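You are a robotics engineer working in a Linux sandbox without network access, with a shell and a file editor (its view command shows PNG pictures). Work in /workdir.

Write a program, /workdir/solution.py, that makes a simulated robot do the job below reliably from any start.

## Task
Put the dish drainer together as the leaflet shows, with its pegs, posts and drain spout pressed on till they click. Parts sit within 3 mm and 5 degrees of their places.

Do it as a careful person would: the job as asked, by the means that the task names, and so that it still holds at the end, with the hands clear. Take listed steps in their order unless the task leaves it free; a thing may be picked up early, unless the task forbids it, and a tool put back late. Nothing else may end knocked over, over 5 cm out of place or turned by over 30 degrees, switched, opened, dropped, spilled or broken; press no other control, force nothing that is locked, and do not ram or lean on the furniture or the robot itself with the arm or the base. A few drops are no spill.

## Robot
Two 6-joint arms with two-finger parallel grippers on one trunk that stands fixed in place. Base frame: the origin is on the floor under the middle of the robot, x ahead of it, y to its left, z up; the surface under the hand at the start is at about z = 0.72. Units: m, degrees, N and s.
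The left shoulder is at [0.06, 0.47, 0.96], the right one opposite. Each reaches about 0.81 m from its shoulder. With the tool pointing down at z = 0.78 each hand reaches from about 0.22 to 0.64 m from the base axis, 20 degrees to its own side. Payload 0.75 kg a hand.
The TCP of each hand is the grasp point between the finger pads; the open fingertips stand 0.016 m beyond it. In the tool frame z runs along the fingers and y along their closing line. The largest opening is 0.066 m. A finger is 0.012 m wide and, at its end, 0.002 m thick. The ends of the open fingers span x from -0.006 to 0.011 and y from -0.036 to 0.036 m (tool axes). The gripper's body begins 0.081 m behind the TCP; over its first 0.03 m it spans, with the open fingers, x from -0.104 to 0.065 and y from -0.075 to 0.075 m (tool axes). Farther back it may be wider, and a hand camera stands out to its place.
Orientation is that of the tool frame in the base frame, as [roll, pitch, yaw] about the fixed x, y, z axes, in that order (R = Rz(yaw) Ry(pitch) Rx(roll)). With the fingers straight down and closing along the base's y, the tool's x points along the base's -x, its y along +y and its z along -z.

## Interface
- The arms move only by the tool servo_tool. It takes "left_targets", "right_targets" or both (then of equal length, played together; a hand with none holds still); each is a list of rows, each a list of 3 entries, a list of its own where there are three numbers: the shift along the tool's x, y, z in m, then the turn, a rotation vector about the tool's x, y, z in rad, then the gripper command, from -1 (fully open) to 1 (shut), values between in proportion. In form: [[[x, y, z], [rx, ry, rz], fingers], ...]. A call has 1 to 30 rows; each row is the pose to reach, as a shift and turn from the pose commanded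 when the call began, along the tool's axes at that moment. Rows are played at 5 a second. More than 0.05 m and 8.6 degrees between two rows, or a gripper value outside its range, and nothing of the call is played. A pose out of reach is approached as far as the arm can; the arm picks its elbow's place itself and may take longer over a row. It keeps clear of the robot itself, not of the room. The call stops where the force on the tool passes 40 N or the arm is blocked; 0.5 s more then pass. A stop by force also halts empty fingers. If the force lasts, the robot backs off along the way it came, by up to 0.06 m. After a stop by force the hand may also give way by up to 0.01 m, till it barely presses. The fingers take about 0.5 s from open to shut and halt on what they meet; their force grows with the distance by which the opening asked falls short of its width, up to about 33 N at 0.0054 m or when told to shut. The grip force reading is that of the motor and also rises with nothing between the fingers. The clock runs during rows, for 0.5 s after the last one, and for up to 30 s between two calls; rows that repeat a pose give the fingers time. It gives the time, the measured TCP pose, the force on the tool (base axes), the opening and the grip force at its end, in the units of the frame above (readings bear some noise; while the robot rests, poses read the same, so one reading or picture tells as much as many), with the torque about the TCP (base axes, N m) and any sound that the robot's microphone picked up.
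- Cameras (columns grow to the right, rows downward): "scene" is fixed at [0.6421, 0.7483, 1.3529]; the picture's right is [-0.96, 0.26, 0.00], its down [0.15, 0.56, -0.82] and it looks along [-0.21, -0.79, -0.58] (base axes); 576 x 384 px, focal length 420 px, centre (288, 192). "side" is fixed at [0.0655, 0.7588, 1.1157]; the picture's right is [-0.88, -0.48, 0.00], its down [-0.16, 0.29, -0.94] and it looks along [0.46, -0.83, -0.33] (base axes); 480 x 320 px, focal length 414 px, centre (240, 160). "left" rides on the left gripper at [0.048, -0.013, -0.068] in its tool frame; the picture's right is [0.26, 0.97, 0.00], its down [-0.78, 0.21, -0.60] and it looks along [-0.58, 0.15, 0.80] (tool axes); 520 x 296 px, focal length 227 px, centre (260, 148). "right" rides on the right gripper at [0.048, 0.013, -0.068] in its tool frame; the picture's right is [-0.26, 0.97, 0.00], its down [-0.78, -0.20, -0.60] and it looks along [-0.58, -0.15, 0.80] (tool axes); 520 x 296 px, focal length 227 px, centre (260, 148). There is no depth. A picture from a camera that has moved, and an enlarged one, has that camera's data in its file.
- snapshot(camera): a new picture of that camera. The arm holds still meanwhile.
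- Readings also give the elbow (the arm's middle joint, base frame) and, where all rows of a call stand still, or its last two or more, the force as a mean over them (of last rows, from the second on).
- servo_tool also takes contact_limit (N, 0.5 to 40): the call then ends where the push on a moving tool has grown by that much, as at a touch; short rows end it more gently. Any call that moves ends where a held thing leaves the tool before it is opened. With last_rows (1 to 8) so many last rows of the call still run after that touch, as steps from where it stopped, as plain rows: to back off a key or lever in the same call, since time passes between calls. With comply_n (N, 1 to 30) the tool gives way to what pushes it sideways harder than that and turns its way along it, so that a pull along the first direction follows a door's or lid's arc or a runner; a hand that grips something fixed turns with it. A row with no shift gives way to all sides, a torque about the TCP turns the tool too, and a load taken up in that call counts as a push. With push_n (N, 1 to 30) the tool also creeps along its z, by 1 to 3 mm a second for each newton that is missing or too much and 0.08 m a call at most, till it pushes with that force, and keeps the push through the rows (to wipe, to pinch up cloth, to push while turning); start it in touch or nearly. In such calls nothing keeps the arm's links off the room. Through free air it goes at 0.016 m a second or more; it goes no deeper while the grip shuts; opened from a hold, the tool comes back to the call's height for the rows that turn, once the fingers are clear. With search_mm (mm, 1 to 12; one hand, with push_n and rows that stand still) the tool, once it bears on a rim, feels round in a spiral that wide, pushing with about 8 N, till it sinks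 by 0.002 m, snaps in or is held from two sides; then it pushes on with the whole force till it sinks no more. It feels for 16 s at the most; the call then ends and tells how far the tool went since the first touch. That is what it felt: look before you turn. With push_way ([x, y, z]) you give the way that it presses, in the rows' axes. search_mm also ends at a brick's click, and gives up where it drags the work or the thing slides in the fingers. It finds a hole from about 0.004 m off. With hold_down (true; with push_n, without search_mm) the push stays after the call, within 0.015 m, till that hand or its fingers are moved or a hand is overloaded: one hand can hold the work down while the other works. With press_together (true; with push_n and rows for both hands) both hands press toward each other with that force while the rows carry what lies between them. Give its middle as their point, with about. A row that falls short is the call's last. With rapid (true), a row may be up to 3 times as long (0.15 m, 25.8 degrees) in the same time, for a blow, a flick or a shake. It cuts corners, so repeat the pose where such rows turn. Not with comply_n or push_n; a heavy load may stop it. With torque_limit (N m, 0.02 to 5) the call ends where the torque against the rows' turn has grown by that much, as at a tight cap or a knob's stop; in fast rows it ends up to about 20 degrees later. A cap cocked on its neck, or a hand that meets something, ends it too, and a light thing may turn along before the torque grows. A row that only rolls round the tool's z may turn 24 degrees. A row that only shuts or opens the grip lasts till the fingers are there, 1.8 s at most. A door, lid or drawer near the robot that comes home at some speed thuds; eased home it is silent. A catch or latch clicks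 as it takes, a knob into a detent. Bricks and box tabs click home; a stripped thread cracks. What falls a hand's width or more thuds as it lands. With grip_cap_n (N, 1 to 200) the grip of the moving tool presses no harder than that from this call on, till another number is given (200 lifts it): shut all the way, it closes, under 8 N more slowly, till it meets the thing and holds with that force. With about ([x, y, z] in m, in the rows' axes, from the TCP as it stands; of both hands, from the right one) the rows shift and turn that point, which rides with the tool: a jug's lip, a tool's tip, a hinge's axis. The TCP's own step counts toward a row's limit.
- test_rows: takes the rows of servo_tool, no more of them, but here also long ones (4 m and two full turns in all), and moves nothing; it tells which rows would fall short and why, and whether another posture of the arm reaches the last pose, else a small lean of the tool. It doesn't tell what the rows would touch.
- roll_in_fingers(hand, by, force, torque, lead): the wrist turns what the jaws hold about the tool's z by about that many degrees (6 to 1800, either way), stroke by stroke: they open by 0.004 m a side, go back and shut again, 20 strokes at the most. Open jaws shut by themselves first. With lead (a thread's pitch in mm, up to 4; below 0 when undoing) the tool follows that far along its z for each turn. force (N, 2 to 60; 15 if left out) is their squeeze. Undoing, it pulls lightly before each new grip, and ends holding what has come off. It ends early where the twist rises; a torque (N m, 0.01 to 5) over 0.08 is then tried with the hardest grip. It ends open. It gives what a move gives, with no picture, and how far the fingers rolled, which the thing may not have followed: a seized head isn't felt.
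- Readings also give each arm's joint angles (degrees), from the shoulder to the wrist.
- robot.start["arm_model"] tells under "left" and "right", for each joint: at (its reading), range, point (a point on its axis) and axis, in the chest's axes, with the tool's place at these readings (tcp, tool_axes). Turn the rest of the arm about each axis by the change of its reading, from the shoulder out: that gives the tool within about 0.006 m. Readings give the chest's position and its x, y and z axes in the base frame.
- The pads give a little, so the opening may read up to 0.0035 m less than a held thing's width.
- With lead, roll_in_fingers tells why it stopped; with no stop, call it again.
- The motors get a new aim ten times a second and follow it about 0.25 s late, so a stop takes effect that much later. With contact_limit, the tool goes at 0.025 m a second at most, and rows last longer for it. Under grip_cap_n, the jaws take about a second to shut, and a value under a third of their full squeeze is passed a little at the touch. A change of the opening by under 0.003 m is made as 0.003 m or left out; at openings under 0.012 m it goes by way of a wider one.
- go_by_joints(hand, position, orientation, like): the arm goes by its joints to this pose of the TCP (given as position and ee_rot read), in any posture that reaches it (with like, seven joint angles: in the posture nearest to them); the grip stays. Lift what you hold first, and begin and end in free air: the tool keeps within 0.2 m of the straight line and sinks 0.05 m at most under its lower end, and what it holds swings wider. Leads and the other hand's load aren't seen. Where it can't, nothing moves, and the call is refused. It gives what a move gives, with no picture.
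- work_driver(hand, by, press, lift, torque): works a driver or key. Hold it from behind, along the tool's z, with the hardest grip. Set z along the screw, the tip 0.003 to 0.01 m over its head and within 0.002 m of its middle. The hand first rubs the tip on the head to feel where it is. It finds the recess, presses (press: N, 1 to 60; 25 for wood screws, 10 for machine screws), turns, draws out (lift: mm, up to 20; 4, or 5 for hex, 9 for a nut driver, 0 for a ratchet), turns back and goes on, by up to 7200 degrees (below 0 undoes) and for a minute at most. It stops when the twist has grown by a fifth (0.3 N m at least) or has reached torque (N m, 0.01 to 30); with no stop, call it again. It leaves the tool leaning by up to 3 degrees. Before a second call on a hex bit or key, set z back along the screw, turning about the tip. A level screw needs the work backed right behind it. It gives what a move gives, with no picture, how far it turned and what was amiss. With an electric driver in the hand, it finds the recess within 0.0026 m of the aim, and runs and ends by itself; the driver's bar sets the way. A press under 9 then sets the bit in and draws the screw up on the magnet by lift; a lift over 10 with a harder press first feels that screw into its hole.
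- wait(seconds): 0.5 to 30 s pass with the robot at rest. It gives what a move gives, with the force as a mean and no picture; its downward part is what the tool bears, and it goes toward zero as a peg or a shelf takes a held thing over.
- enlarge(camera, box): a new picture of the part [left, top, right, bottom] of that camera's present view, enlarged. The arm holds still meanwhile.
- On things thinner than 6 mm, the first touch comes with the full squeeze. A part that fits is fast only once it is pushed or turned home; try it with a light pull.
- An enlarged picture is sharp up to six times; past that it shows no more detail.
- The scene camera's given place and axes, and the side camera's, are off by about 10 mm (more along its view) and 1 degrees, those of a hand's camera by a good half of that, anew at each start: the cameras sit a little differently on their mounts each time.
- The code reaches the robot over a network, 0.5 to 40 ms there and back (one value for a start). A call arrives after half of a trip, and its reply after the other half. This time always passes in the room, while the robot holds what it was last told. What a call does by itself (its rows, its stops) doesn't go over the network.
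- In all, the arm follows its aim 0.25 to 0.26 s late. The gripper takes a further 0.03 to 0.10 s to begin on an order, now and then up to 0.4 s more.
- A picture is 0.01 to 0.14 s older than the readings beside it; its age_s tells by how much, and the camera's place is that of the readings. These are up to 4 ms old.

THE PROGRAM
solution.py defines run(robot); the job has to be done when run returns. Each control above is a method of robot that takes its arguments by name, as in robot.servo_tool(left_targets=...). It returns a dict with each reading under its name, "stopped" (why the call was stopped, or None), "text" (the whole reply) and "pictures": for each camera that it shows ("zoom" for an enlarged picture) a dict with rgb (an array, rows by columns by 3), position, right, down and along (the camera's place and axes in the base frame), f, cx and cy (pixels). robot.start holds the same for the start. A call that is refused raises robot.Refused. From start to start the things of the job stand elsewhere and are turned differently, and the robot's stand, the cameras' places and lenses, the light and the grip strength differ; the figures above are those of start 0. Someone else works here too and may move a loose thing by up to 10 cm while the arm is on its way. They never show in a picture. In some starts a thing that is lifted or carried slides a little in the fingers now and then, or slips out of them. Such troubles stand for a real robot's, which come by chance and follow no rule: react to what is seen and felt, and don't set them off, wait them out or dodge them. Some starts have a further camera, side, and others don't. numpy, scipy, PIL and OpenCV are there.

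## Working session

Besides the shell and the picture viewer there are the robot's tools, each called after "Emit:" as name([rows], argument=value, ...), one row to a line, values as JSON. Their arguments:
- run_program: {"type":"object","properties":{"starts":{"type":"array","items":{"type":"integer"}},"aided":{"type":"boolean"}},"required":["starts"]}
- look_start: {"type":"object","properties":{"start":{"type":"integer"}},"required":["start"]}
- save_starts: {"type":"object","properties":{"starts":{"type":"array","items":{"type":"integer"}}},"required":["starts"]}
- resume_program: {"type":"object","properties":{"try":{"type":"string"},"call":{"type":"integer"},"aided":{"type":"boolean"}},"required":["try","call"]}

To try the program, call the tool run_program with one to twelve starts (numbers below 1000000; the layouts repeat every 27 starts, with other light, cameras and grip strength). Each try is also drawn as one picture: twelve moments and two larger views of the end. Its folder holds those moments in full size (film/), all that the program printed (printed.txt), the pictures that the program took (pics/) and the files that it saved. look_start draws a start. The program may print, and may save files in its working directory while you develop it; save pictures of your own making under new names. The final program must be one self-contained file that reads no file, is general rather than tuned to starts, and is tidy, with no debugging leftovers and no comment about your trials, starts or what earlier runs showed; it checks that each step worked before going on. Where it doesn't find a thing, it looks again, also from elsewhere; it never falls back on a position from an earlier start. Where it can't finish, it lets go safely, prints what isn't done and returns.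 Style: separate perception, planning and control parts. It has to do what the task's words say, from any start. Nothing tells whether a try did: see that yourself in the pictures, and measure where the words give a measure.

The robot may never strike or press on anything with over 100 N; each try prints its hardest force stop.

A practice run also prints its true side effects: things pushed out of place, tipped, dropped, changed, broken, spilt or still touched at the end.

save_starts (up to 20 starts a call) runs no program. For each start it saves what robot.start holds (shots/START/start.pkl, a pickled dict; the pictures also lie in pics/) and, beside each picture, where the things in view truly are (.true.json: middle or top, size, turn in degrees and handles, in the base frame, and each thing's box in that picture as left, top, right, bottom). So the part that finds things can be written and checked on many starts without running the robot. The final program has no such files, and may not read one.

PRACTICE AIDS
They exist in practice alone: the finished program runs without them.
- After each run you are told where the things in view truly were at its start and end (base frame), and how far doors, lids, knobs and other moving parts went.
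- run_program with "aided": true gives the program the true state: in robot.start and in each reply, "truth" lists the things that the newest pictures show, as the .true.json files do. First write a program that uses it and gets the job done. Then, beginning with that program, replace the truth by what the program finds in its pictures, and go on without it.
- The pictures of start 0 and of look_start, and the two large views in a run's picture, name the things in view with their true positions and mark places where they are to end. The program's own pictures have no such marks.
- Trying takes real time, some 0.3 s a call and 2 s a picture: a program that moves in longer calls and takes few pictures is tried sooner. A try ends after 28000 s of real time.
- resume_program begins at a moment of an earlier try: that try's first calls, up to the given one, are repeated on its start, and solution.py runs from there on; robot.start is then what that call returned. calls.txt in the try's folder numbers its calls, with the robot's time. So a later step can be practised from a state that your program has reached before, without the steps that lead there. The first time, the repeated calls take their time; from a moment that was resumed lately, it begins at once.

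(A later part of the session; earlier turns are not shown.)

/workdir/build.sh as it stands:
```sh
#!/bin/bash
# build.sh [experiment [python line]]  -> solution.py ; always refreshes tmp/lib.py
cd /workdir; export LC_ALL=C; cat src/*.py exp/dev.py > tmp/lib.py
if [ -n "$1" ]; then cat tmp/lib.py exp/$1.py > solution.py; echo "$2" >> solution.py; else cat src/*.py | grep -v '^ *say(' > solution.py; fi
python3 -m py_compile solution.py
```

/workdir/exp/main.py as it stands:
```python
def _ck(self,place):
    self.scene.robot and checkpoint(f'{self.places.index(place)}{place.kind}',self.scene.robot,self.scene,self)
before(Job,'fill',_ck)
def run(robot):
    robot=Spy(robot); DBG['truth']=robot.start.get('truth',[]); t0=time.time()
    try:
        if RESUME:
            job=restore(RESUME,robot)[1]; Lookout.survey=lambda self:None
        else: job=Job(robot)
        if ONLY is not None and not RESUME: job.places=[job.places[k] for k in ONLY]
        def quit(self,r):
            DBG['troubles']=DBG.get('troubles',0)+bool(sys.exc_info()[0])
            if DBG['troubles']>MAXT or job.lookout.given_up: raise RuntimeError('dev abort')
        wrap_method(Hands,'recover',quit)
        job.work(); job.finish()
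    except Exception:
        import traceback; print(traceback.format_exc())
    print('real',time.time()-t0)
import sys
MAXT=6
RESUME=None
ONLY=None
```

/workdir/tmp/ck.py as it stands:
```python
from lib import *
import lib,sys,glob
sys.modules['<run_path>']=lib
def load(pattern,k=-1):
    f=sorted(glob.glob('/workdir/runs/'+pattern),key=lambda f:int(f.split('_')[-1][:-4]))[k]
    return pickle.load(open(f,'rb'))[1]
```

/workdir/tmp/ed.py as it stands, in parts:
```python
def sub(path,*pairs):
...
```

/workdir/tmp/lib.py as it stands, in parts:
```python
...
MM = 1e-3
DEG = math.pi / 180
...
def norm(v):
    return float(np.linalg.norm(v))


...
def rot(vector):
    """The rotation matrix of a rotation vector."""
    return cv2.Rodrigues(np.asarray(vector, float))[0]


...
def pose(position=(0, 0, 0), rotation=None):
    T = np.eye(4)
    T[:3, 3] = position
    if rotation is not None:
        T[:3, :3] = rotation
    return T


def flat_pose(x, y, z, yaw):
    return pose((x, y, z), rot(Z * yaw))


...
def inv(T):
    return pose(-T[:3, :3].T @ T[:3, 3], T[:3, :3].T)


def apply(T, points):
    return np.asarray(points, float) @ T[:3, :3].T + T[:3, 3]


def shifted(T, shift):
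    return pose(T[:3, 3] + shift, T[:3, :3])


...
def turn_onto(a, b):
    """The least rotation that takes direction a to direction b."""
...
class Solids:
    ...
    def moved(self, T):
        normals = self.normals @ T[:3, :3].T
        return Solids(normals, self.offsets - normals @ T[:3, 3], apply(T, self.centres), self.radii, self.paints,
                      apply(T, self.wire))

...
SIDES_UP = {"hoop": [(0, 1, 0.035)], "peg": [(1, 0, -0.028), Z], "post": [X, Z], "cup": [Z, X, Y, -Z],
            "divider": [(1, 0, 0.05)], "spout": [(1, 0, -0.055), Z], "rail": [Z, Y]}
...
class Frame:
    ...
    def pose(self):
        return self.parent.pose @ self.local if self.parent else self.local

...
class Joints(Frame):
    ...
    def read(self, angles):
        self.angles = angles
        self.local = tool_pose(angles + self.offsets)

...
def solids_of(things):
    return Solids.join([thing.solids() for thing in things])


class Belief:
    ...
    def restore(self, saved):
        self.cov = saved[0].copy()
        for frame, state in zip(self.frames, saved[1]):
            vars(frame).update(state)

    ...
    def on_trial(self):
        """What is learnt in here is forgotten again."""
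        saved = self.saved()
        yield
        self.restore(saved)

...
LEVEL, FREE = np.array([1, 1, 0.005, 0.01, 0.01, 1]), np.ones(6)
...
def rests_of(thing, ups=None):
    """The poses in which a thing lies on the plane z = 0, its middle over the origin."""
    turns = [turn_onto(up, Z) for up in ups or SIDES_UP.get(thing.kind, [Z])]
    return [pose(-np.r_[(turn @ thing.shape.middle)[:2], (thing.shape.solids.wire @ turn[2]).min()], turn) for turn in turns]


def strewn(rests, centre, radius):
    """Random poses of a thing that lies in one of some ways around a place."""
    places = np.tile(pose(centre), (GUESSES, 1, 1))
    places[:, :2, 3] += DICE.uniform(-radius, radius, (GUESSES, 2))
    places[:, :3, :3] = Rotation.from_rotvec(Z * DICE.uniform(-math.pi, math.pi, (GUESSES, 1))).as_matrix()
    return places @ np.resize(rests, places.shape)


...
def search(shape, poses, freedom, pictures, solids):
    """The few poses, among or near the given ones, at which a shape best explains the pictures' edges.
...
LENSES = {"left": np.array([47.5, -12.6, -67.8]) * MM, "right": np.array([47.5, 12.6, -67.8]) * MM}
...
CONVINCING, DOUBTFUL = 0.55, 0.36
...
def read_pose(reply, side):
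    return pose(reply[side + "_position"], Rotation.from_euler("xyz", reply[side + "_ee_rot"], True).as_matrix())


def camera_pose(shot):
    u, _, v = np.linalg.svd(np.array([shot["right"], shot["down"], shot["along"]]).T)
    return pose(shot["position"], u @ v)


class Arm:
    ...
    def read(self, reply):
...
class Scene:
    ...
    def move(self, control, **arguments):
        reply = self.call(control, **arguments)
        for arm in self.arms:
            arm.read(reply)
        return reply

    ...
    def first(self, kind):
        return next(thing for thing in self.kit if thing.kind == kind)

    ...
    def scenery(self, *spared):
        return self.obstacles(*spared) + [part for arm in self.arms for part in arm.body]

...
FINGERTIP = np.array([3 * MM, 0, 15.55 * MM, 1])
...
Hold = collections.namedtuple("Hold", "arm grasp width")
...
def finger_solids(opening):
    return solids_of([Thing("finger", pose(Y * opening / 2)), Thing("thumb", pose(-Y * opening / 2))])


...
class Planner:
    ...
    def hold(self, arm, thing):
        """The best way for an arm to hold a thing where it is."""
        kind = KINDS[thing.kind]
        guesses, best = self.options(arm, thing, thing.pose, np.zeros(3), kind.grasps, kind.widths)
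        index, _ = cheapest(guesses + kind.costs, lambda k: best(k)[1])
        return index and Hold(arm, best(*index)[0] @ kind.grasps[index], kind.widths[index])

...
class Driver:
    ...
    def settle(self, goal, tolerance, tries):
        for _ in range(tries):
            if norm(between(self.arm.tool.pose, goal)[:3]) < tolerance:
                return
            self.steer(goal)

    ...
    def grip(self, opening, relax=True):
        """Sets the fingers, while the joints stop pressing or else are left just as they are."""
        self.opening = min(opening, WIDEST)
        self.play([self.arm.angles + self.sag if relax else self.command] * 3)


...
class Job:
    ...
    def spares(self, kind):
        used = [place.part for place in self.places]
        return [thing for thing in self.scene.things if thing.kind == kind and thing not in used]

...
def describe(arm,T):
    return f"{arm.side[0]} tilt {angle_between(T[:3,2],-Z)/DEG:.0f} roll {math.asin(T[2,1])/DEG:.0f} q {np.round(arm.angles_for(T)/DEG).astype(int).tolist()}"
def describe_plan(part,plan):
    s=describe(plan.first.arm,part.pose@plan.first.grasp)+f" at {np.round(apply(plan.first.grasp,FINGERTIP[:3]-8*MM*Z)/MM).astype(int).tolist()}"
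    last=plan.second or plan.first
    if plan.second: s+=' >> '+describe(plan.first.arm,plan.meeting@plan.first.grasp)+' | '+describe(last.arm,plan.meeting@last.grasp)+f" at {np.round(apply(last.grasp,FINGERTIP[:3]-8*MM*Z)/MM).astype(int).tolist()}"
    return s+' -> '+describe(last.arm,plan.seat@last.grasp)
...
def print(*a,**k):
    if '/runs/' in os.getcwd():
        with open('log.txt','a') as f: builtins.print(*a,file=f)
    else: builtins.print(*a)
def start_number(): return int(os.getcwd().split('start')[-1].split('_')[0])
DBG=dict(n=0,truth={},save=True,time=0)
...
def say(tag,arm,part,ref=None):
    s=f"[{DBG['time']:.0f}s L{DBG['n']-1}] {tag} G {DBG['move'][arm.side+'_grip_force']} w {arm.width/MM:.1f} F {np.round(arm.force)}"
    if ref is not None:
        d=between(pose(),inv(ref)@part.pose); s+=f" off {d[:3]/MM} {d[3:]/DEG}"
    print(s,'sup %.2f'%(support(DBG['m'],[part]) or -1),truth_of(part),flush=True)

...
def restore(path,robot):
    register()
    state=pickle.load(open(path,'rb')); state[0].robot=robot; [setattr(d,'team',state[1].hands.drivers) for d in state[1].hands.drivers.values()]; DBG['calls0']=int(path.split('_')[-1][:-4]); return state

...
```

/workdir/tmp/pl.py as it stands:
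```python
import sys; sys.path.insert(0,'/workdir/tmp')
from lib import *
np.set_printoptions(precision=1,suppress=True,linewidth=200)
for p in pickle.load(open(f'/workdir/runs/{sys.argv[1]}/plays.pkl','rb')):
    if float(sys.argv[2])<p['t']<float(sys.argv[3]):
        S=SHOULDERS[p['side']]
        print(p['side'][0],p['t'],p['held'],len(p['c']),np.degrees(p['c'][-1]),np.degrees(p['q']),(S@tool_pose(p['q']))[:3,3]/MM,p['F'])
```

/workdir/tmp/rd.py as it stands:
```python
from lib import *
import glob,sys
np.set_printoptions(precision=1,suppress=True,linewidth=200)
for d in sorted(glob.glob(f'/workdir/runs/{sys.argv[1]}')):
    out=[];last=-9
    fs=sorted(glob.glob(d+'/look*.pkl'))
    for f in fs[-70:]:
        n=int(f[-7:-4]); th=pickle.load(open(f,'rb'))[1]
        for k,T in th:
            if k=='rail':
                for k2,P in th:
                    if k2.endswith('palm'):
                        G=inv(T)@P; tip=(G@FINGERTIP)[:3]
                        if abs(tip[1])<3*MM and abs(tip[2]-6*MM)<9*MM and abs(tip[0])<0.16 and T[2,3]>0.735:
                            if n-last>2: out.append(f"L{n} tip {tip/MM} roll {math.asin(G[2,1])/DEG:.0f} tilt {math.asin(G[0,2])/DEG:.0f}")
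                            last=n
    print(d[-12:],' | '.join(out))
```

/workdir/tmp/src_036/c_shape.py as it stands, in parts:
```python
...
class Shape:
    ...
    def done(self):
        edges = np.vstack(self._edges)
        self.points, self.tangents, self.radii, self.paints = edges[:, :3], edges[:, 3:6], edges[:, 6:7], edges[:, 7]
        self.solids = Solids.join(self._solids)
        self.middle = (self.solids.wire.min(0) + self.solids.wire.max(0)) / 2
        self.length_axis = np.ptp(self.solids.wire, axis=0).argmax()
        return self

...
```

```bash
cd /workdir && sed -n 1,26p src/fa_find.py; sed -n 50,130p src/fa_find.py; ls runs/038_start149/pics | head -8;  ls runs/038_start149/pics | wc -l; cat runs/038_start149/pics/000_left.json; head -30 runs/038_start149/calls.txt | cut -c1-200; grep WAIT runs/038_start149/log.txt | head -12
```

```text
# =============================================================================
# Perception, 3: searching the pictures for things whose place isn't known.
# =============================================================================

DIRECTIONS = 8
GUESSES = 150000
TOLERANCES = np.array([7, 4.5, 3, 2]) * MM
ROW_PITCH = spread((45, 45, 0), 0)  # A row of like features also fits when it is shifted by so much.
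DICE = np.random.default_rng(0)
LEVEL, FREE = np.array([1, 1, 0.005, 0.01, 0.01, 1]), np.ones(6)


def prominence(shape):
    """For 5 x 5 x 5 lines of sight, how well each edge point shows: outlines best, hidden ones not at all."""
    table = []
    for line in itertools.product(range(-2, 3), repeat=3):
        eye = shape.middle + unit(np.add(line, 0.01))
        rays = shape.contour(eye) - eye
        aside = unit(np.cross(rays, shape.tangents)) * 1.5 * MM
        outline = sum(np.isinf(shape.solids.cast(eye, rays + sign * aside)[0]) for sign in SIGNS) > 0
        table.append(shape.shows(eye) * np.where(outline, 1, 0.4))
    return np.array(table, np.float32)


def tumbled(shape, poses, floor, tips):
    """The poses, each tipped by about one of some angles and set down on the table or on something low."""
    poses, wire = scattered(poses, shape.middle, DICE.choice(tips, (len(poses), 1)) * spread(0, 1)), shape.solids.wire
    lowest = (poses[:, 2, :3] @ wire[DICE.permutation(len(wire))[:60]].T).min(1)
    poses[:, 2, 3] = floor + DICE.uniform(0, 25 * MM, len(poses)) - lowest
    return poses


def pinched(shape, T):
    """Poses of a thing that has slid and swung anyhow, between fingers that close on the origin along y."""
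    swings = DICE.choice((5, 90), (GUESSES, 1)) * spread(0, Y) + spread(Y, 4)
    poses = scattered(np.tile(T, (GUESSES, 1, 1)), shape.middle, swings)
    spots = np.c_[DICE.uniform(shape.solids.wire.min(0), shape.solids.wire.max(0), (GUESSES, 3)), np.ones(GUESSES)]
    poses[:, :, 3] -= np.einsum("nij,nj->ni", poses, spots) * (1, 0, 1, 0)
    return poses


def swarm(thing, poses):
    """Points that show where a thing would be in any of many poses."""
    return np.vstack([apply(T, thing.shape.points[k::30]) for k, T in enumerate(poses[:30])])


class EdgeMap:
    """For each direction, how far each pixel lies from such an edge in the colours of a shape."""

    def __init__(self, picture, shape, weights, solids):
        self.picture, self.shape, self.weights = picture, shape, weights
        grid = np.moveaxis(np.mgrid[:picture.size[0]:4, :picture.size[1]:4], 0, -1) + 1.5
        depth, paint = solids.cast(picture.eye, picture.rays(grid.reshape(-1, 2)))
        depth[np.isin(paint, [*shape.solids.paints, PAPER])] = 0  # Look-alikes and the leaflet's drawings don't count.
        self.depth = ndimage.minimum_filter(depth.reshape(grid.shape[:2]), 3) + 5 * MM
        rgb = cv2.GaussianBlur(picture.rgb, (0, 0), 0.7)
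        dy, dx = 2 * np.array(np.gradient(rgb @ STRESS_HUE, axis=(0, 1))) / (rgb.max(2, keepdims=True) + 25)
        angle = np.arctan2(2 * np.sum(dx * dy, 2), np.sum(dx ** 2 - dy ** 2, 2)) / 2
        edges = cv2.Canny(np.int16(dx * 1000), np.int16(dy * 1000), 35, 70, L2gradient=True) > 0
        edges &= ndimage.maximum_filter(LIKENESS[shape.solids.paints].max(0)[paint_of(rgb)], 5) > 0.6
        sector = math.pi / DIRECTIONS
        self.distances = np.array([
            cv2.distanceTransform(np.uint8(~edges | (np.abs(wrap(angle - k * sector, math.pi)) > 0.8 * sector)), cv2.DIST_L2, 3).T
            for k in range(DIRECTIONS)]).clip(0, 1000)

    def agreement(self, poses, chosen, tolerance):
        """How well the chosen edge points lie on edges, for each of many poses."""
        picture, shape = self.picture, self.shape
        local = (inv(picture.camera.pose) @ poses)[:, :3].astype(np.float32)
        turn = local[..., :3].transpose(0, 2, 1)
        points = shape.points[chosen].astype(np.float32) @ turn + local[:, None, :, 3]
        across = np.cross(points, shape.tangents[chosen].astype(np.float32) @ turn)
        points += across * (shape.radii[chosen] / (np.linalg.norm(across, axis=2, keepdims=True) + 1e-9))
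        depth = np.maximum(points[..., 2], MM)
        pixels = np.rint(points[..., :2] * (picture.f / depth[..., None]) + picture.centre).astype(np.int32)
        u, v = pixels[..., 0].clip(0, picture.size[0] - 1), pixels[..., 1].clip(0, picture.size[1] - 1)
        direction = np.rint(np.arctan2(across[..., 1], across[..., 0]) * (DIRECTIONS / math.pi)).astype(np.int32) % DIRECTIONS
        sight = unit(np.einsum("nij,nj->ni", turn, -(local @ np.r_[shape.middle, 1])))
        weight = self.weights[:, chosen][np.rint(2.4 * sight + 2).astype(int) @ (25, 5, 1)]
        weight *= (u == pixels[..., 0]) & (v == pixels[..., 1]) & (depth < self.depth[u // 4, v // 4])
        miss = self.distances[direction, u, v] * depth / (picture.f * tolerance)
        return np.sum(weight * (np.exp(-miss ** 2 / 2) - 0.3), 1)


def search(shape, poses, freedom, pictures, solids):
    """The few poses, among or near the given ones, at which a shape best explains the pictures' edges.
    freedom tells in which of the six ways it can move."""
    weights = prominence(shape)
    maps = [EdgeMap(picture, shape, weights, solids) for picture in pictures]
    size = np.linalg.norm(shape.points - shape.middle, axis=1).max()
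    for tolerance in TOLERANCES:
        order, scores = DICE.permutation(len(shape.points)), np.zeros(len(poses))
        for chosen, kept in zip(np.split(order, (10, 40, 140)), (12000, 2000, 400)):
            scores += sum(edges.agreement(poses, chosen, tolerance) for edges in maps)
            best = np.argsort(-scores)[:kept]
            poses, scores = poses[best], scores[best]
        places = np.c_[poses @ np.r_[shape.middle, 1], poses[:, :3, shape.length_axis] * size]
        outdone = np.tril(cdist(places, places) < 20 * MM, -1).sum(1)
        leaders, poses = poses[(outdone == 0) & (scores > max(0.7 * scores[0], 8))], poses[outdone < 6][:100]
        jitter = np.repeat((0.7, 0.9 / size), 3) * tolerance * freedom
        poses = np.r_[poses, scattered(np.resize(poses, (6000, 4, 4)), shape.middle, jitter),
                      scattered(np.resize(poses[:6], (4000, 4, 4)), shape.middle, ROW_PITCH)]
    return [T for T in leaders if shape.solids.moved(T).gap(solids, MM) > -8 * MM][:3]
000_left.json
000_left.png
000_right.json
000_right.png
000_scene.json
000_scene.png
000_side.json
000_side.png
5434
{"position": [0.2986, 0.0639, 1.0575], "right": [-0.2532, 0.9672, 0.0194], "down": [0.7833, 0.1933, 0.5908], "along": [0.5677, 0.1648, -0.8066], "f": 226.9, "cx": 260.0, "cy": 148.0, "age_s": 0.016}1 0.8 s go_by_joints
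2 1.5 s go_by_joints
3 4.2 s servo_tool
4 11.4 s servo_tool
5 15.0 s servo_tool
6 15.0 s enlarge
7 15.0 s enlarge
8 15.0 s enlarge
9 15.0 s enlarge
10 16.5 s enlarge
11 16.5 s enlarge
12 16.5 s enlarge
13 16.9 s enlarge
14 18.0 s enlarge
15 19.0 s wait
16 19.0 s enlarge
17 19.0 s enlarge
18 19.3 s enlarge
19 20.8 s enlarge
20 20.8 s enlarge
21 20.8 s enlarge
22 21.0 s enlarge
23 22.1 s enlarge
24 22.1 s enlarge
25 22.1 s enlarge
26 24.1 s servo_tool
27 27.0 s servo_tool
28 27.1 s enlarge
29 28.1 s wait
30 28.1 s enlarge
[19s L0] WAIT
[28s L0] WAIT
[29s L0] WAIT
[30s L0] WAIT
[32s L0] WAIT
[33s L0] WAIT
[34s L0] WAIT
[35s L0] WAIT
[36s L0] WAIT
[37s L0] WAIT
[38s L0] WAIT
[39s L0] WAIT
```

Emit:
save_starts(starts=[149])

```text
shots/149: start.pkl, pics/000_scene.true.json, pics/000_right.true.json, pics/000_left.true.json, pics/000_side.true.json
```

```bash
cd /workdir/tmp && cat > lb.py <<'E'
from lib import *
import glob
np.set_printoptions(precision=1,suppress=True,linewidth=200)
for f in sorted(glob.glob('/workdir/shots/*/start.pkl'),key=lambda f:int(f.split('/')[-2]))[-14:]:
    s=pickle.load(open(f,'rb'))
    print(f.split('/')[-2],*[((inv(read_pose(s,k))@camera_pose(s['pictures'][k]))[:3,3]-LENSES[k])/MM for k in ('left','right')],*[s[k+'_ee_rot'] for k in ('left','right')])
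E
python3 lb.py; ls ../runs/038_start149/pics | sed -n 9,14p; for i in $(ls ../runs/038_start149/pics/*zoom*.json | sort -t/ -k5 -n | head -40); do echo $(basename $i) $(cut -c1-45 $i); done | awk '{printf "%s %s%s%s | ", $1,$3,$4,$5} NR%3==0{print ""}'; echo;  python3 pl.py 038_start149 0 30 | cut -c1-170
```

```text
14 [-0.1  1.4 -0.4] [-1.3  0.7  0.5] [178.9, -0.8, 179.9] [179.2, -0.7, 180.0]
15 [-1.4  0.4 -0.4] [-0.8 -0.5  0.6] [179.0, -0.8, 179.8] [-179.1, -0.9, -179.6]
16 [-1.   1.1 -0.2] [-1.2 -0.   0.6] [178.9, -0.7, 179.9] [-179.4, -0.9, -179.8]
17 [ 0.9  1.1 -0.1] [0.1 1.2 0.6] [178.8, -0.6, 179.7] [-179.3, -0.9, -179.8]
18 [ 1.  -0.6 -0.2] [1.5 0.4 0.8] [179.0, -0.8, 179.8] [-179.1, -0.7, -179.8]
19 [-0.9  0.6 -0.5] [-1.  -0.4  0.7] [178.9, -0.7, 179.7] [-179.6, -1.0, -179.9]
20 [ 0.5 -1.3 -0.3] [1.4 0.1 0.7] [179.0, -0.8, 179.8] [-179.2, -0.9, -179.8]
21 [ 0.8  0.8 -0.2] [-0.2  1.4  0.7] [179.1, -0.7, 179.9] [-179.1, -0.7, -179.9]
22 [ 0.4  0.6 -0.3] [-0.6  0.9  0.8] [179.0, -0.8, 179.8] [-179.1, -0.7, -179.8]
23 [ 0.3 -0.6 -0.3] [1.3 0.1 0.5] [179.0, -0.6, 179.8] [-179.0, -0.8, -179.7]
24 [-1.3 -0.6 -0.3] [-0.4 -1.3  1. ] [179.0, -0.8, 179.9] [-179.3, -1.0, -179.7]
25 [-1.   0.1 -0.1] [-0.8 -1.   0.5] [178.9, -0.8, 179.7] [-179.3, -1.0, -179.8]
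26 [-0.1  1.3 -0.1] [-1.1  0.6  0.5] [178.8, -0.6, 179.8] [-179.7, -1.0, -179.9]
149 [-1.3 -0.1  2.2] [1.2 0.2 0.6] [179.0, -0.8, 179.8] [179.2, -0.7, 179.9]
007_zoom.json
007_zoom.png
008_zoom.json
008_zoom.png
009_zoom.json
009_zoom.png
007_zoom.json [0.3658,0.06,1.1123], | 008_zoom.json [0.4689,-0.2558,1.1008], | 009_zoom.json [0.0329,0.3935,1.6015], | 
010_zoom.json [0.1096,1.0689,1.2771], | 011_zoom.json [0.3658,0.06,1.1123], | 013_zoom.json [0.3658,0.06,1.1123], | 
014_zoom.json [0.3658,0.06,1.1123], | 015_zoom.json [0.4689,-0.2552,1.1015], | 016_zoom.json [0.469,-0.255,1.1016], | 
018_zoom.json [0.4691,-0.2549,1.1017], | 019_zoom.json [0.4691,-0.2549,1.1017], | 020_zoom.json [0.0329,0.3935,1.6015], | 
021_zoom.json [0.0329,0.3935,1.6015], | 022_zoom.json [0.0329,0.3935,1.6015], | 023_zoom.json [0.0329,0.3935,1.6015], | 
024_zoom.json [0.1096,1.0689,1.2771], | 025_zoom.json [0.1096,1.0689,1.2771], | 027_zoom.json [0.1096,1.0689,1.2771], | 
028_zoom.json [0.1096,1.0689,1.2771], | 031_zoom.json [0.3383,0.0613,1.0797], | 034_zoom.json [0.3383,0.0612,1.0798], | 
036_zoom.json [0.3383,0.0611,1.0798], | 038_zoom.json [0.3383,0.0609,1.0799], | 041_zoom.json [0.3383,0.0609,1.08], | 
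043_zoom.json [0.3385,0.0605,1.0801], | 045_zoom.json [0.3385,0.0605,1.08], | 047_zoom.json [0.3384,0.0604,1.08], | 
049_zoom.json [0.3384,0.0603,1.0799], | 052_zoom.json [0.3383,0.0603,1.0798], | 054_zoom.json [0.3383,0.0602,1.0798], | 
056_zoom.json [0.3382,0.0602,1.0797], | 058_zoom.json [0.4769,-0.2959,1.1036], | 059_zoom.json [0.477,-0.2959,1.1037], | 
060_zoom.json [0.477,-0.2959,1.1037], | 061_zoom.json [0.477,-0.2959,1.1037], | 062_zoom.json [0.0329,0.3935,1.6015], | 
064_zoom.json [0.0329,0.3935,1.6015], | 065_zoom.json [0.0329,0.3935,1.6015], | 066_zoom.json [0.0329,0.3935,1.6015], | 
067_zoom.json [0.1096,1.0689,1.2771], | 
l 4.2 None 10 [-43.   28.7  53.5 -20.7  85.8 -55.3] [-43.3  29.6  54.3 -20.3  86.1 -55.3] [ 399.5   55.  1039.3] [-3.   1.7 -1.4]
r 15.0 None 45 [ 33.1  14.6  74.    3.3  76.3 -99.3] [ 32.7  14.8  75.4   3.3  76.2 -99.2] [ 458.9 -200.8 1039.5] [-7.8 -5.2 -3.7]
r 24.1 None 6 [ 29.   15.   73.3  -2.1  78.8 -87.3] [ 29.2  15.5  74.4  -2.   78.7 -87.5] [ 479.6 -243.2 1037.7] [-5.6 -3.7 -3.4]
l 27.0 None 12 [-52.1  32.8  48.2  -3.9  88.4 -15.8] [-51.7  33.5  49.   -4.2  88.5 -15.9] [ 385.9   34.2 1019.9] [-6.8  8.5 -3.9]
```

```bash
cd /workdir && cp -r src tmp/src_038 && cd tmp && cat > e1.py <<'E'
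from ed import sub
sub('g_scene',
'''LENSES[self.side]) + self.reading_bias
''','''LENSES[self.side])
''',
'''            if all(norm(shots[arm.side]["position"] - arm.camera_reading) < 1.3 * MM for arm in self.arms if arm.side in shots):
                break
            self.move("wait", seconds=0.5)
''','''            biases = {arm: shots[arm.side]["position"] - arm.camera_reading for arm in self.arms if arm.side in shots}
            if all(norm(bias - arm.reading_bias) < 1.3 * MM for arm, bias in biases.items()):
                break
            self.move("wait", seconds=0.5)
        else:
            for arm, bias in biases.items():
                arm.reading_bias = bias
''',
('''        poses = search(whole.done(), guesses''','''            with self.belief.on_trial():
                if anew:'''),
'''        shape, solids = whole.done(), solids_of(self.scenery(*family))
        finds = [(T, freedom) for T in search(shape, guesses, freedom, pictures, solids)] if pictures else []
        if finds and freedom is FREE and thing.parent is self.table and thing.kind in SIDES_UP:  # It may well lie flat there.
            spot = np.r_[apply(finds[0][0], shape.middle)[:2], self.table.pose[2, 3]]
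            finds += [(T, LEVEL) for T in search(shape, strewn(rests_of(thing), spot, 10 * MM), LEVEL, pictures, solids)[:1]]
        if thing.kind == "cup":  # Only the ribs inside tell its sides apart.
            finds += [(T @ flat_pose(0, 0, 0, math.pi / 2), freedom) for T, freedom in finds]
        outcomes = [(CONVINCING, None)]
        for T, freedom in finds:
''')
E
cat ed.py; grep -n "class Shape" -A60 ../src/c_shape.py | grep -n "middle\|length_axis"
```

```text
def sub(path,*pairs):
    path='/workdir/'+(path if '/' in path else 'src/'+path+'.py'); s=open(path).read()
    for a,b in zip(pairs[::2],pairs[1::2]):
        if isinstance(a,tuple):
            i=s.index(a[0]); j=s.index(a[1],i+1) if a[1] else len(s); s=s[:i]+b+s[j:]
        else:
            assert s.count(a)==1,(s.count(a),a); s=s.replace(a,b)
    open(path,'w').write(s)
```

```bash
cd /workdir/tmp && python3 e1.py && cat > e2.py <<'E'
from ed import sub
sub('j_parts',
('def rail_grasps():','\n\nclass Kind'),
'''def rail_grasps(underside, width, cost):
    """Across the rail anywhere along it, also askew, with the fingertips just clear of what it lies on."""
    for along, roll, tilt in itertools.product(range(-147, 148, 21), range(-25, 26, 5), range(-60, 61, 10)):
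        height = max(4 - abs(roll) / 6, 1.2) + (width / 2 + 2.2) * abs(math.sin(roll * DEG)) + 4.5 * abs(math.sin(tilt * DEG))
        tips = underside @ pose((along * MM, 0, height * MM), rot(X * roll * DEG) @ rot(Y * (180 + tilt) * DEG))
        yield tips @ pose(-FINGERTIP[:3]), width * MM, cost + (along / 70) ** 2 + (roll / 8) ** 2
''',
('rail_grasps(),\n','}\n'),
'''rail_grasps(pose(), 19.6, 0),
                 rail_grasps(pose((0, -9.8 * MM, 6.25 * MM), turn_onto(Z, Y)), 12.5, 8)),
''')
sub('n_skill',
'''        driver.grip(0.0)
''','''        low = thing.kind == "rail" and thing.parent is self.scene.table
        if low:
            self.stoop(hold, thing.pose @ hold.grasp)
        driver.grip(0.0, relax=not low)
''',
'''    def grasp(self, thing, hold):
''','''    def stoop(self, hold, tool):
        """Brings the fingertips right down onto the table, to get enough of a flat thing between them."""
        height = finger_solids(hold.width).moved(tool).wire[:, 2].min() - self.scene.table.pose[2, 3]
        self.drivers[hold.arm].settle(shifted(tool, -Z * min(height + 1 * MM, 5 * MM)), 1 * MM, tries=3)
        say(f"stoop {height/MM:.1f} -> {(finger_solids(hold.width).moved(hold.arm.tool.pose).wire[:, 2].min() - self.scene.table.pose[2, 3])/MM:.1f}", hold.arm, self.scene.first("tray"))

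    def grasp(self, thing, hold):
''')
sub('k_plan','''                              Hold(taker, turn @ two[t, b], widths[seconds[b]]),
                              home @''','''                        Hold(taker, turn @ two[t, b], widths[seconds[b]]),
                        home @''')
E
python3 e2.py && cd .. && ./build.sh && cd tmp && cat > q1.py <<'E'
from ck import *
job=load('038_start151/ck_15rail*',0); sc=job.scene; pl=job.planner; place=job.places[15]
part=job.spares('rail')[0]; print(part.pose, part.middle, sc.table.pose[2,3], sc.first('leaflet').pose[:3,3])
goal=job.goal(place); t=time.time()
plan=pl.plan(part,*goal); print(plan.cost, plan.first and describe_plan(part,plan), time.time()-t)
for arm in sc.arms:
    h=pl.hold(arm,part); print(h and describe(arm,part.pose@h.grasp))
E
python3 q1.py
```

```text
[[-0.04 -0.   -1.    0.68]
 [-1.   -0.    0.04 -0.24]
 [-0.    1.   -0.    0.73]
 [ 0.    0.    0.    1.  ]] [ 0.67 -0.24  0.73] 0.722550274936857 [ 0.71 -0.06  0.72]
14.402301916575484 r tilt 25 roll 15 q [14, 63, 51, 21, 49, 92] at [24, 3, 8] -> r tilt 76 roll -75 q [74, 62, 61, -75, 87, 28] 1.387526035308838
None
r tilt 22 roll 10 q [9, 65, 47, 22, 57, 90]
```

```bash
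cd /workdir && python3 - <<'E'
s=open('exp/main.py').read()
s=s.replace("job=restore(RESUME,robot)[1]","job=restore(auto(RESUME,robot),robot)[1]")
s=s.replace("def run(robot):","""def auto(path,robot):
    if '/' in path: return path
    import glob
    d=f'/workdir/runs/{path}_start{start_number()}'; times={int(l.split()[0]):float(l.split()[1]) for l in open(d+'/calls.txt') if l[0].isdigit()}
    f=min(glob.glob(d+'/ck_*.pkl'),key=lambda f:abs(times[int(f.split('_')[-1][:-4])]-robot.start.get('time',DBG.get('when',0))))
    print('resume',f,robot.start.get('time')); return f
def run(robot):""")
open('exp/main.py','w').write(s)
E
ls runs/038_start{149,152}/ck_1[45]*; sed -n '1575p;1718p' runs/038_start151/calls.txt; ./build.sh main "RESUME='/workdir/runs/038_start151/ck_15rail_1718.pkl'; MAXT=5"
```

```text
runs/038_start149/ck_14rail_3675.pkl
runs/038_start149/ck_15rail_3759.pkl
runs/038_start149/ck_15rail_3858.pkl
runs/038_start149/ck_15rail_3872.pkl
runs/038_start149/ck_15rail_3887.pkl
runs/038_start149/ck_15rail_3910.pkl
runs/038_start149/ck_15rail_3941.pkl
runs/038_start152/ck_14rail_1586.pkl
runs/038_start152/ck_15rail_1656.pkl
runs/038_start152/ck_15rail_1706.pkl
1575 1337.0 s enlarge
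1718 1463.2 s enlarge
```

Emit:
resume_program(try="038_start151", call=1718, aided=true)

```text
start 151: the program ran to its end; ended at 1620 s after 195 calls; force stops 0; side effects: none; picture: runs/040_start151/film.png
truly, at the start (base frame, m): plate hoop middle [0.54, 0.28, 0.775], turned -90.0 degrees; plate hoop middle [0.54, 0.248, 0.775], turned -90.0 degrees; plate hoop middle [0.54, 0.216, 0.775], turned -90.0 degrees; plate hoop middle [0.54, 0.184, 0.775], turned -90.0 degrees; cutlery cup middle [0.382, 0.17, 0.757], turned 27.0 degrees; orange divider middle [0.4, 0.28, 0.774], turned -90.0 degrees; side rail middle [0.323, -0.039, 0.726], turned -90.0 degrees; side rail middle [0.644, -0.253, 0.726], turned -91.0 degrees; yellow tumbler peg middle [0.534, -0.318, 0.778], turned -90.0 degrees; yellow tumbler peg middle [0.534, -0.37, 0.778], turned -90.0 degrees; yellow tumbler peg middle [0.534, -0.422, 0.778], turned -90.0 degrees; white corner post middle [0.586, -0.292, 0.772], turned -90.0 degrees; white corner post middle [0.586, -0.344, 0.772], turned -90.0 degrees; white corner post middle [0.586, -0.396, 0.772], turned -90.0 degrees; white corner post middle [0.586, -0.448, 0.772], turned -90.0 degrees; grey drain spout middle [0.452, -0.262, 0.73], turned 94.0 degrees
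truly, at the end (base frame, m): plate hoop middle [0.489, -0.033, 0.783], turned -91.0 degrees; plate hoop middle [0.49, -0.001, 0.783], turned -91.0 degrees; plate hoop middle [0.49, 0.031, 0.783], turned -91.0 degrees; plate hoop middle [0.49, 0.063, 0.783], turned -91.0 degrees; cutlery cup middle [0.521, -0.158, 0.773], turned -91.0 degrees; orange divider middle [0.521, -0.157, 0.786], turned -91.0 degrees; side rail middle [0.579, -0.048, 0.831], turned -91.0 degrees; side rail middle [0.399, -0.047, 0.831], turned -91.0 degrees; yellow tumbler peg middle [0.529, -0.082, 0.791], turned -104.0 degrees; yellow tumbler peg middle [0.449, -0.081, 0.791], turned 89.0 degrees; yellow tumbler peg middle [0.448, -0.155, 0.791], turned 59.0 degrees; white corner post middle [0.581, 0.097, 0.798], turned -94.0 degrees; white corner post middle [0.401, 0.099, 0.798], turned -120.0 degrees; white corner post middle [0.577, -0.193, 0.798], turned -168.0 degrees; white corner post middle [0.397, -0.191, 0.798], turned -106.0 degrees; grey drain spout middle [0.441, -0.236, 0.743], turned 179.0 degrees
```

```bash
cd /workdir; cut -c1-230 runs/040_start151/log.txt | grep -v -E "sink|aim" | head -40; ./build.sh main "RESUME='038'; MAXT=5"
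```

```text
[0s L0] ===== rail 14 r tilt 25 roll 15 q [14, 63, 51, 21, 49, 92] at [24, 3, 8] -> r tilt 76 roll -75 q [74, 62, 61, -75, 87, 28]
[1479s L2] follow rail [0.78, 0.83] True
[1485s L2] stoop 2.8 -> 3.0 G 0.9 w 25.5 F [-0. -2. 11.] sup -1.00 
[1491s L3] SLID rail [ 0.27  0.31 -1.4 ] [-16.65  -0.29   0.56] lift
[1555s L10] peck G 31.2 w 18.9 F [ 1. -2.  2.] off [ 0.81  1.05 16.62] [ 0.25 -0.18  0.07] sup 0.81 truth-est [-2.89  1.36 -2.14] tilt 179 yaw -91.0
[1556s L10] peck G 31.2 w 19.2 F [ 1. -3.  2.] off [ 0.49  0.91 13.89] [ 0.27 -0.3   0.1 ] sup 0.81 truth-est [-2.75  1.02 -1.42] tilt 179 yaw -91.0
[1557s L10] peck G 31.0 w 18.9 F [-6.  8.  0.] off [-0.74 -0.17  9.14] [-0.14  0.15  0.07] sup 0.81 truth-est [-2.74  0.83 -1.66] tilt 179 yaw -91.0
[1557s L11] seen G 31.0 w 18.9 F [-6.  8.  0.] off [-0.53 -0.21  9.13] [-0.15 -0.24 -0.04] sup 0.81 truth-est [-2.64  0.99 -1.64] tilt 179 yaw -91.0
[1561s L12] sunk G 31.1 w 18.9 F [ 5. -7.  2.] off [0.71 0.29 0.22] [ 0.13  0.02 -0.01] sup 0.76 truth-est [-3.2   1.28 -1.73] tilt 179 yaw -91.0
[1571s L13] DONE rail [0.53 0.15 0.13] [0.26 0.03 0.02] truth-est [-3.03  1.04 -1.64] tilt 180 yaw -91.0
[1582s L14] WAIT
[1586s L18] WAIT
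[1590s L23] WAIT
[1594s L26] WAIT
[1598s L30] WAIT
The drainer is put together.
real 213.83848762512207
```

Emit:
resume_program(try="038_start152", call=1656, aided=true)

```text
start 152: the program ran to its end; ended at 1545 s after 148 calls; force stops 0; side effects: none; picture: runs/041_start152/film.png
truly, at the start (base frame, m): plate hoop middle [0.54, 0.28, 0.775], turned -90.0 degrees; plate hoop middle [0.54, 0.248, 0.775], turned -90.0 degrees; plate hoop middle [0.54, 0.216, 0.775], turned -90.0 degrees; plate hoop middle [0.54, 0.184, 0.775], turned -90.0 degrees; cutlery cup middle [0.644, 0.281, 0.757], turned -177.0 degrees; orange divider middle [0.4, 0.28, 0.774], turned -90.0 degrees; side rail middle [0.34, -0.054, 0.726], turned -95.0 degrees; side rail middle [0.645, -0.133, 0.726], turned -90.0 degrees; yellow tumbler peg middle [0.534, -0.318, 0.778], turned -90.0 degrees; yellow tumbler peg middle [0.534, -0.37, 0.778], turned -90.0 degrees; yellow tumbler peg middle [0.534, -0.422, 0.778], turned -90.0 degrees; white corner post middle [0.586, -0.292, 0.772], turned -90.0 degrees; white corner post middle [0.586, -0.344, 0.772], turned -90.0 degrees; white corner post middle [0.586, -0.396, 0.772], turned -90.0 degrees; white corner post middle [0.586, -0.448, 0.772], turned -90.0 degrees; grey drain spout middle [0.346, -0.323, 0.73], turned 7.0 degrees
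truly, at the end (base frame, m): plate hoop middle [0.491, -0.034, 0.783], turned -90.0 degrees; plate hoop middle [0.491, -0.002, 0.783], turned -90.0 degrees; plate hoop middle [0.491, 0.03, 0.783], turned -90.0 degrees; plate hoop middle [0.491, 0.062, 0.783], turned -90.0 degrees; cutlery cup middle [0.527, -0.157, 0.773], turned 90.0 degrees; orange divider middle [0.527, -0.157, 0.786], turned -90.0 degrees; side rail middle [0.581, -0.047, 0.831], turned -90.0 degrees; side rail middle [0.401, -0.049, 0.831], turned -90.0 degrees; yellow tumbler peg middle [0.532, -0.082, 0.792], turned -163.0 degrees; yellow tumbler peg middle [0.452, -0.082, 0.791], turned -150.0 degrees; yellow tumbler peg middle [0.452, -0.156, 0.791], turned -75.0 degrees; white corner post middle [0.401, 0.097, 0.798], turned -162.0 degrees; white corner post middle [0.582, -0.192, 0.798], turned 165.0 degrees; white corner post middle [0.402, -0.193, 0.798], turned -61.0 degrees; white corner post middle [0.581, 0.098, 0.798], turned 0.0 degrees; grey drain spout middle [0.448, -0.237, 0.743], turned 0.0 degrees
```

Emit:
resume_program(try="038_start151", call=1575, aided=true)

```text
start 151: the program ran to its end; ended at 1591 s after 294 calls; force stops 0; side effects: none; picture: runs/042_start151/film.png
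truly, at the start (base frame, m): plate hoop middle [0.54, 0.28, 0.775], turned -90.0 degrees; plate hoop middle [0.54, 0.248, 0.775], turned -90.0 degrees; plate hoop middle [0.54, 0.216, 0.775], turned -90.0 degrees; plate hoop middle [0.54, 0.184, 0.775], turned -90.0 degrees; cutlery cup middle [0.382, 0.17, 0.757], turned 27.0 degrees; orange divider middle [0.4, 0.28, 0.774], turned -90.0 degrees; side rail middle [0.323, -0.039, 0.726], turned -90.0 degrees; side rail middle [0.644, -0.253, 0.726], turned -91.0 degrees; yellow tumbler peg middle [0.534, -0.318, 0.778], turned -90.0 degrees; yellow tumbler peg middle [0.534, -0.37, 0.778], turned -90.0 degrees; yellow tumbler peg middle [0.534, -0.422, 0.778], turned -90.0 degrees; white corner post middle [0.586, -0.292, 0.772], turned -90.0 degrees; white corner post middle [0.586, -0.344, 0.772], turned -90.0 degrees; white corner post middle [0.586, -0.396, 0.772], turned -90.0 degrees; white corner post middle [0.586, -0.448, 0.772], turned -90.0 degrees; grey drain spout middle [0.452, -0.262, 0.73], turned 94.0 degrees
truly, at the end (base frame, m): plate hoop middle [0.489, -0.033, 0.783], turned -91.0 degrees; plate hoop middle [0.49, -0.001, 0.783], turned -91.0 degrees; plate hoop middle [0.49, 0.031, 0.783], turned -91.0 degrees; plate hoop middle [0.49, 0.063, 0.783], turned -91.0 degrees; cutlery cup middle [0.521, -0.158, 0.773], turned -91.0 degrees; orange divider middle [0.521, -0.157, 0.786], turned -91.0 degrees; side rail middle [0.579, -0.049, 0.831], turned -91.0 degrees; side rail middle [0.399, -0.045, 0.831], turned -91.0 degrees; yellow tumbler peg middle [0.529, -0.082, 0.791], turned -104.0 degrees; yellow tumbler peg middle [0.449, -0.081, 0.791], turned 89.0 degrees; yellow tumbler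 peg middle [0.448, -0.155, 0.791], turned 59.0 degrees; white corner post middle [0.581, 0.097, 0.798], turned -94.0 degrees; white corner post middle [0.401, 0.099, 0.798], turned -120.0 degrees; white corner post middle [0.577, -0.193, 0.798], turned -168.0 degrees; white corner post middle [0.397, -0.191, 0.798], turned -106.0 degrees; grey drain spout middle [0.441, -0.236, 0.743], turned 179.0 degrees
```

Emit:
resume_program(try="038_start149", call=3759, aided=true)

```text
start 149: the program ran to its end; ended at 2227 s after 271 calls; force stops 0; side effects: none; picture: runs/043_start149/film.png
truly, at the start (base frame, m): plate hoop middle [0.59, 0.28, 0.775], turned -90.0 degrees; plate hoop middle [0.59, 0.248, 0.775], turned -90.0 degrees; plate hoop middle [0.59, 0.216, 0.775], turned -90.0 degrees; plate hoop middle [0.59, 0.184, 0.775], turned -90.0 degrees; cutlery cup middle [0.466, 0.191, 0.757], turned -72.0 degrees; orange divider middle [0.45, 0.28, 0.774], turned -90.0 degrees; side rail middle [0.384, -0.047, 0.726], turned -91.0 degrees; side rail middle [0.688, -0.235, 0.726], turned -88.0 degrees; yellow tumbler peg middle [0.584, -0.318, 0.778], turned -90.0 degrees; yellow tumbler peg middle [0.584, -0.37, 0.778], turned -90.0 degrees; yellow tumbler peg middle [0.584, -0.422, 0.778], turned -90.0 degrees; white corner post middle [0.636, -0.292, 0.772], turned -90.0 degrees; white corner post middle [0.636, -0.344, 0.772], turned -90.0 degrees; white corner post middle [0.636, -0.396, 0.772], turned -90.0 degrees; white corner post middle [0.636, -0.448, 0.772], turned -90.0 degrees; grey drain spout middle [0.523, -0.269, 0.73], turned -110.0 degrees
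truly, at the end (base frame, m): plate hoop middle [0.539, -0.027, 0.783], turned -91.0 degrees; plate hoop middle [0.54, 0.005, 0.783], turned -91.0 degrees; plate hoop middle [0.541, 0.037, 0.783], turned -91.0 degrees; plate hoop middle [0.542, 0.068, 0.783], turned -91.0 degrees; cutlery cup middle [0.572, -0.152, 0.773], turned 89.0 degrees; orange divider middle [0.571, -0.152, 0.786], turned -91.0 degrees; side rail middle [0.629, -0.043, 0.831], turned -91.0 degrees; side rail middle [0.449, -0.039, 0.831], turned -91.0 degrees; yellow tumbler peg middle [0.579, -0.075, 0.791], turned -123.0 degrees; yellow tumbler peg middle [0.499, -0.074, 0.791], turned 179.0 degrees; yellow tumbler peg middle [0.498, -0.148, 0.791], turned 29.0 degrees; white corner post middle [0.452, 0.106, 0.798], turned -94.0 degrees; white corner post middle [0.627, -0.187, 0.798], turned -166.0 degrees; white corner post middle [0.447, -0.184, 0.798], turned 29.0 degrees; white corner post middle [0.632, 0.103, 0.798], turned -31.0 degrees; grey drain spout middle [0.492, -0.229, 0.743], turned -1.0 degrees
```

```bash
cd /workdir; for r in 041_start152 042_start151 043_start149; do echo "## $r"; cut -c1-200 runs/$r/log.txt | grep -v -E "sink|aim|peck|seen|sunk" | head -30; done; cd tmp; python3 rd.py '04[0-3]*'
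```

```text
## 041_start152
resume /workdir/runs/038_start152/ck_15rail_1656.pkl 1441.0
[1443s L0] WAIT
[1443s L1] ===== rail 4 r tilt 23 roll 11 q [16, 62, 52, 20, 51, 97] at [-108, 1, 13] -> r tilt 22 roll 10 q [38, 20, 110, 18, 31, 115]
[1461s L3] stoop 3.3 -> 2.5 G 0.0 w 32.0 F [ 2. -1.  8.] sup -1.00 
[1468s L4] SLID rail [-0.36 -0.83 -0.93] [10.64  0.14 -0.01] lift
[1505s L10] DONE rail [-0.43  0.31  0.27] [-0.96  0.   -0.04] truth-est [ 6.35  2.52 -0.73] tilt 0 yaw -90.0
[1524s L22] WAIT
The drainer is put together.
real 134.1428062915802
## 042_start151
resume /workdir/runs/038_start151/ck_14rail_1575.pkl 1337.0
[0s L0] ===== rail 2 r tilt 30 roll -5 q [7, 65, 49, 34, 62, -100] at [46, -1, 13] -> r tilt 30 roll -5 q [28, 55, 48, 28, 61, -73]
[1360s L2] stoop 2.8 -> 1.2 G 0.0 w 33.3 F [10. -1.  5.] sup -1.00 
   TEXT ['stopped in row 6 (right hand): the held thing left the tool; the commanded pose is now the measured one']
Trying again: stopped in row 6 (right hand): the held thing left the tool; the commanded pose is now the measured one
[1381s L4] scan [ 0.65 -0.2   0.87] [ 0.11 65.  ] {'anyhow': True}
[1401s L5] WAIT
[1401s L5] FOUND rail 0.75(le.72 ri.83 sc.75 si.72 c1.00) 0.74(le.72 ri.84 sc.73 si.71 c1.00) [ 681 -238  729] yaw -94 up 1.00 22s
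[1401s L5] ===== rail 2 r tilt 40 roll -6 q [47, 38, 114, 106, 25, -146] at [-26, 1, 13] -> r tilt 40 roll -5 q [27, 56, 50, 41, 57, -82]
[1433s L7] stoop 1.8 -> 0.7 G 0.7 w 33.3 F [-0.  1.  5.] sup -1.00 
[1484s L14] DONE rail [-0.46 -0.32  0.26] [-1.   -0.02  0.12] truth-est [-3.27  0.96 -2.38] tilt 0 yaw -91.0
[1484s L15] ===== rail 4 r tilt 23 roll 11 q [7, 65, 46, 22, 57, 89] at [87, -1, 13] -> r tilt 22 roll 10 q [41, 22, 106, 17, 33, 117]
[1505s L17] stoop 2.7 -> 1.8 G 0.9 w 32.5 F [9. 0. 5.] sup -1.00 
[1510s L18] SLID rail [0.23 0.83 1.28] [-6.99  0.06 -0.19] lift
[1528s L19] WAIT
[1550s L24] DONE rail [-0.76  0.72  0.24] [ 1.21  0.01 -0.02] truth-est [-4.13  1.65 -1.73] tilt 180 yaw -91.0
[1570s L33] WAIT
The drainer is put together.
real 340.1758396625519
## 043_start149
resume /workdir/runs/038_start149/ck_15rail_3759.pkl 2044.6
[2046s L-1] WAIT
[2046s L0] ===== rail 9 r tilt 23 roll -21 q [12, 66, 44, 7, 51, -86] at [85, -3, 13] -> r tilt 22 roll -20 q [45, 29, 94, -13, 39, -38]
[2070s L2] stoop 2.1 -> 3.5 G 1.7 w 32.6 F [-9. -4. 12.] sup -1.00 
[2076s L3] SLID rail [0.93 1.96 2.98] [-15.67   0.78   0.14] lift
   TEXT ['stopped in row 2 (right hand): the held thing left the tool; the commanded pose is now the measured one']
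Trying again: stopped in row 2 (right hand): the held thing left the tool; the commanded pose is now the measured one
[2094s L3] WAIT
[2095s L3] WAIT
[2096s L3] WAIT
[2096s L4] scan [ 0.7  -0.23  0.78] [ 0.11 65.  ] {'anyhow': True}
[2107s L4] WAIT
[2108s L4] WAIT
[2109s L4] WAIT
[2116s L5] WAIT
[2116s L5] FOUND rail 0.61(le.64 ri.67 sc.46 si.61 c0.87) 0.77(le.80 ri.73 sc.79 si.76 c0.96) [ 701 -233  728] yaw -88 up 1.00 24s
[2116s L5] ===== rail 11 r tilt 22 roll 20 q [10, 68, 40, 7, 54, 92] at [106, -3, 13] -> r tilt 22 roll 20 q [42, 27, 98, -12, 37, 139]
[2139s L7] stoop 1.9 -> 3.4 G 1.0 w 33.3 F [-10.  -2.  11.] sup -1.00 
[2145s L8] SLID rail [0.63 1.96 3.21] [-16.38   1.2    0.44] lift
[2160s L8] WAIT
[2161s L8] WAIT
[2162s L8] WAIT
[2185s L14] DONE rail [ 0.03 -0.33  0.13] [ 0.93  0.04 -0.04] truth-est [-4.93  1.23 -0.05] tilt 0 yaw -91.0
[2198s L14] WAIT
[2199s L14] WAIT
[2200s L14] WAIT
[2200s L17] follow peg [0.73, 0.76] True
[2200s L18] follow post [0.66, 0.7] True
[2206s L20] WAIT
The drainer is put together.
040_start151 L7 tip [-21.3  -0.1   4.9] roll 0 tilt 19
041_start152 L4 tip [-105.1   -0.1    2.7] roll -0 tilt 20
042_start151 L3 tip [42.1 -0.   4.2] roll -2 tilt -30 | L8 tip [-19.8   0.1   5. ] roll -2 tilt 40 | L18 tip [83.9  0.3  6.1] roll 3 tilt -20
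043_start149 L3 tip [84.2  0.4  8.5] roll -6 tilt -11 | L8 tip [105.4   0.2   8.8] roll 4 tilt -11
```

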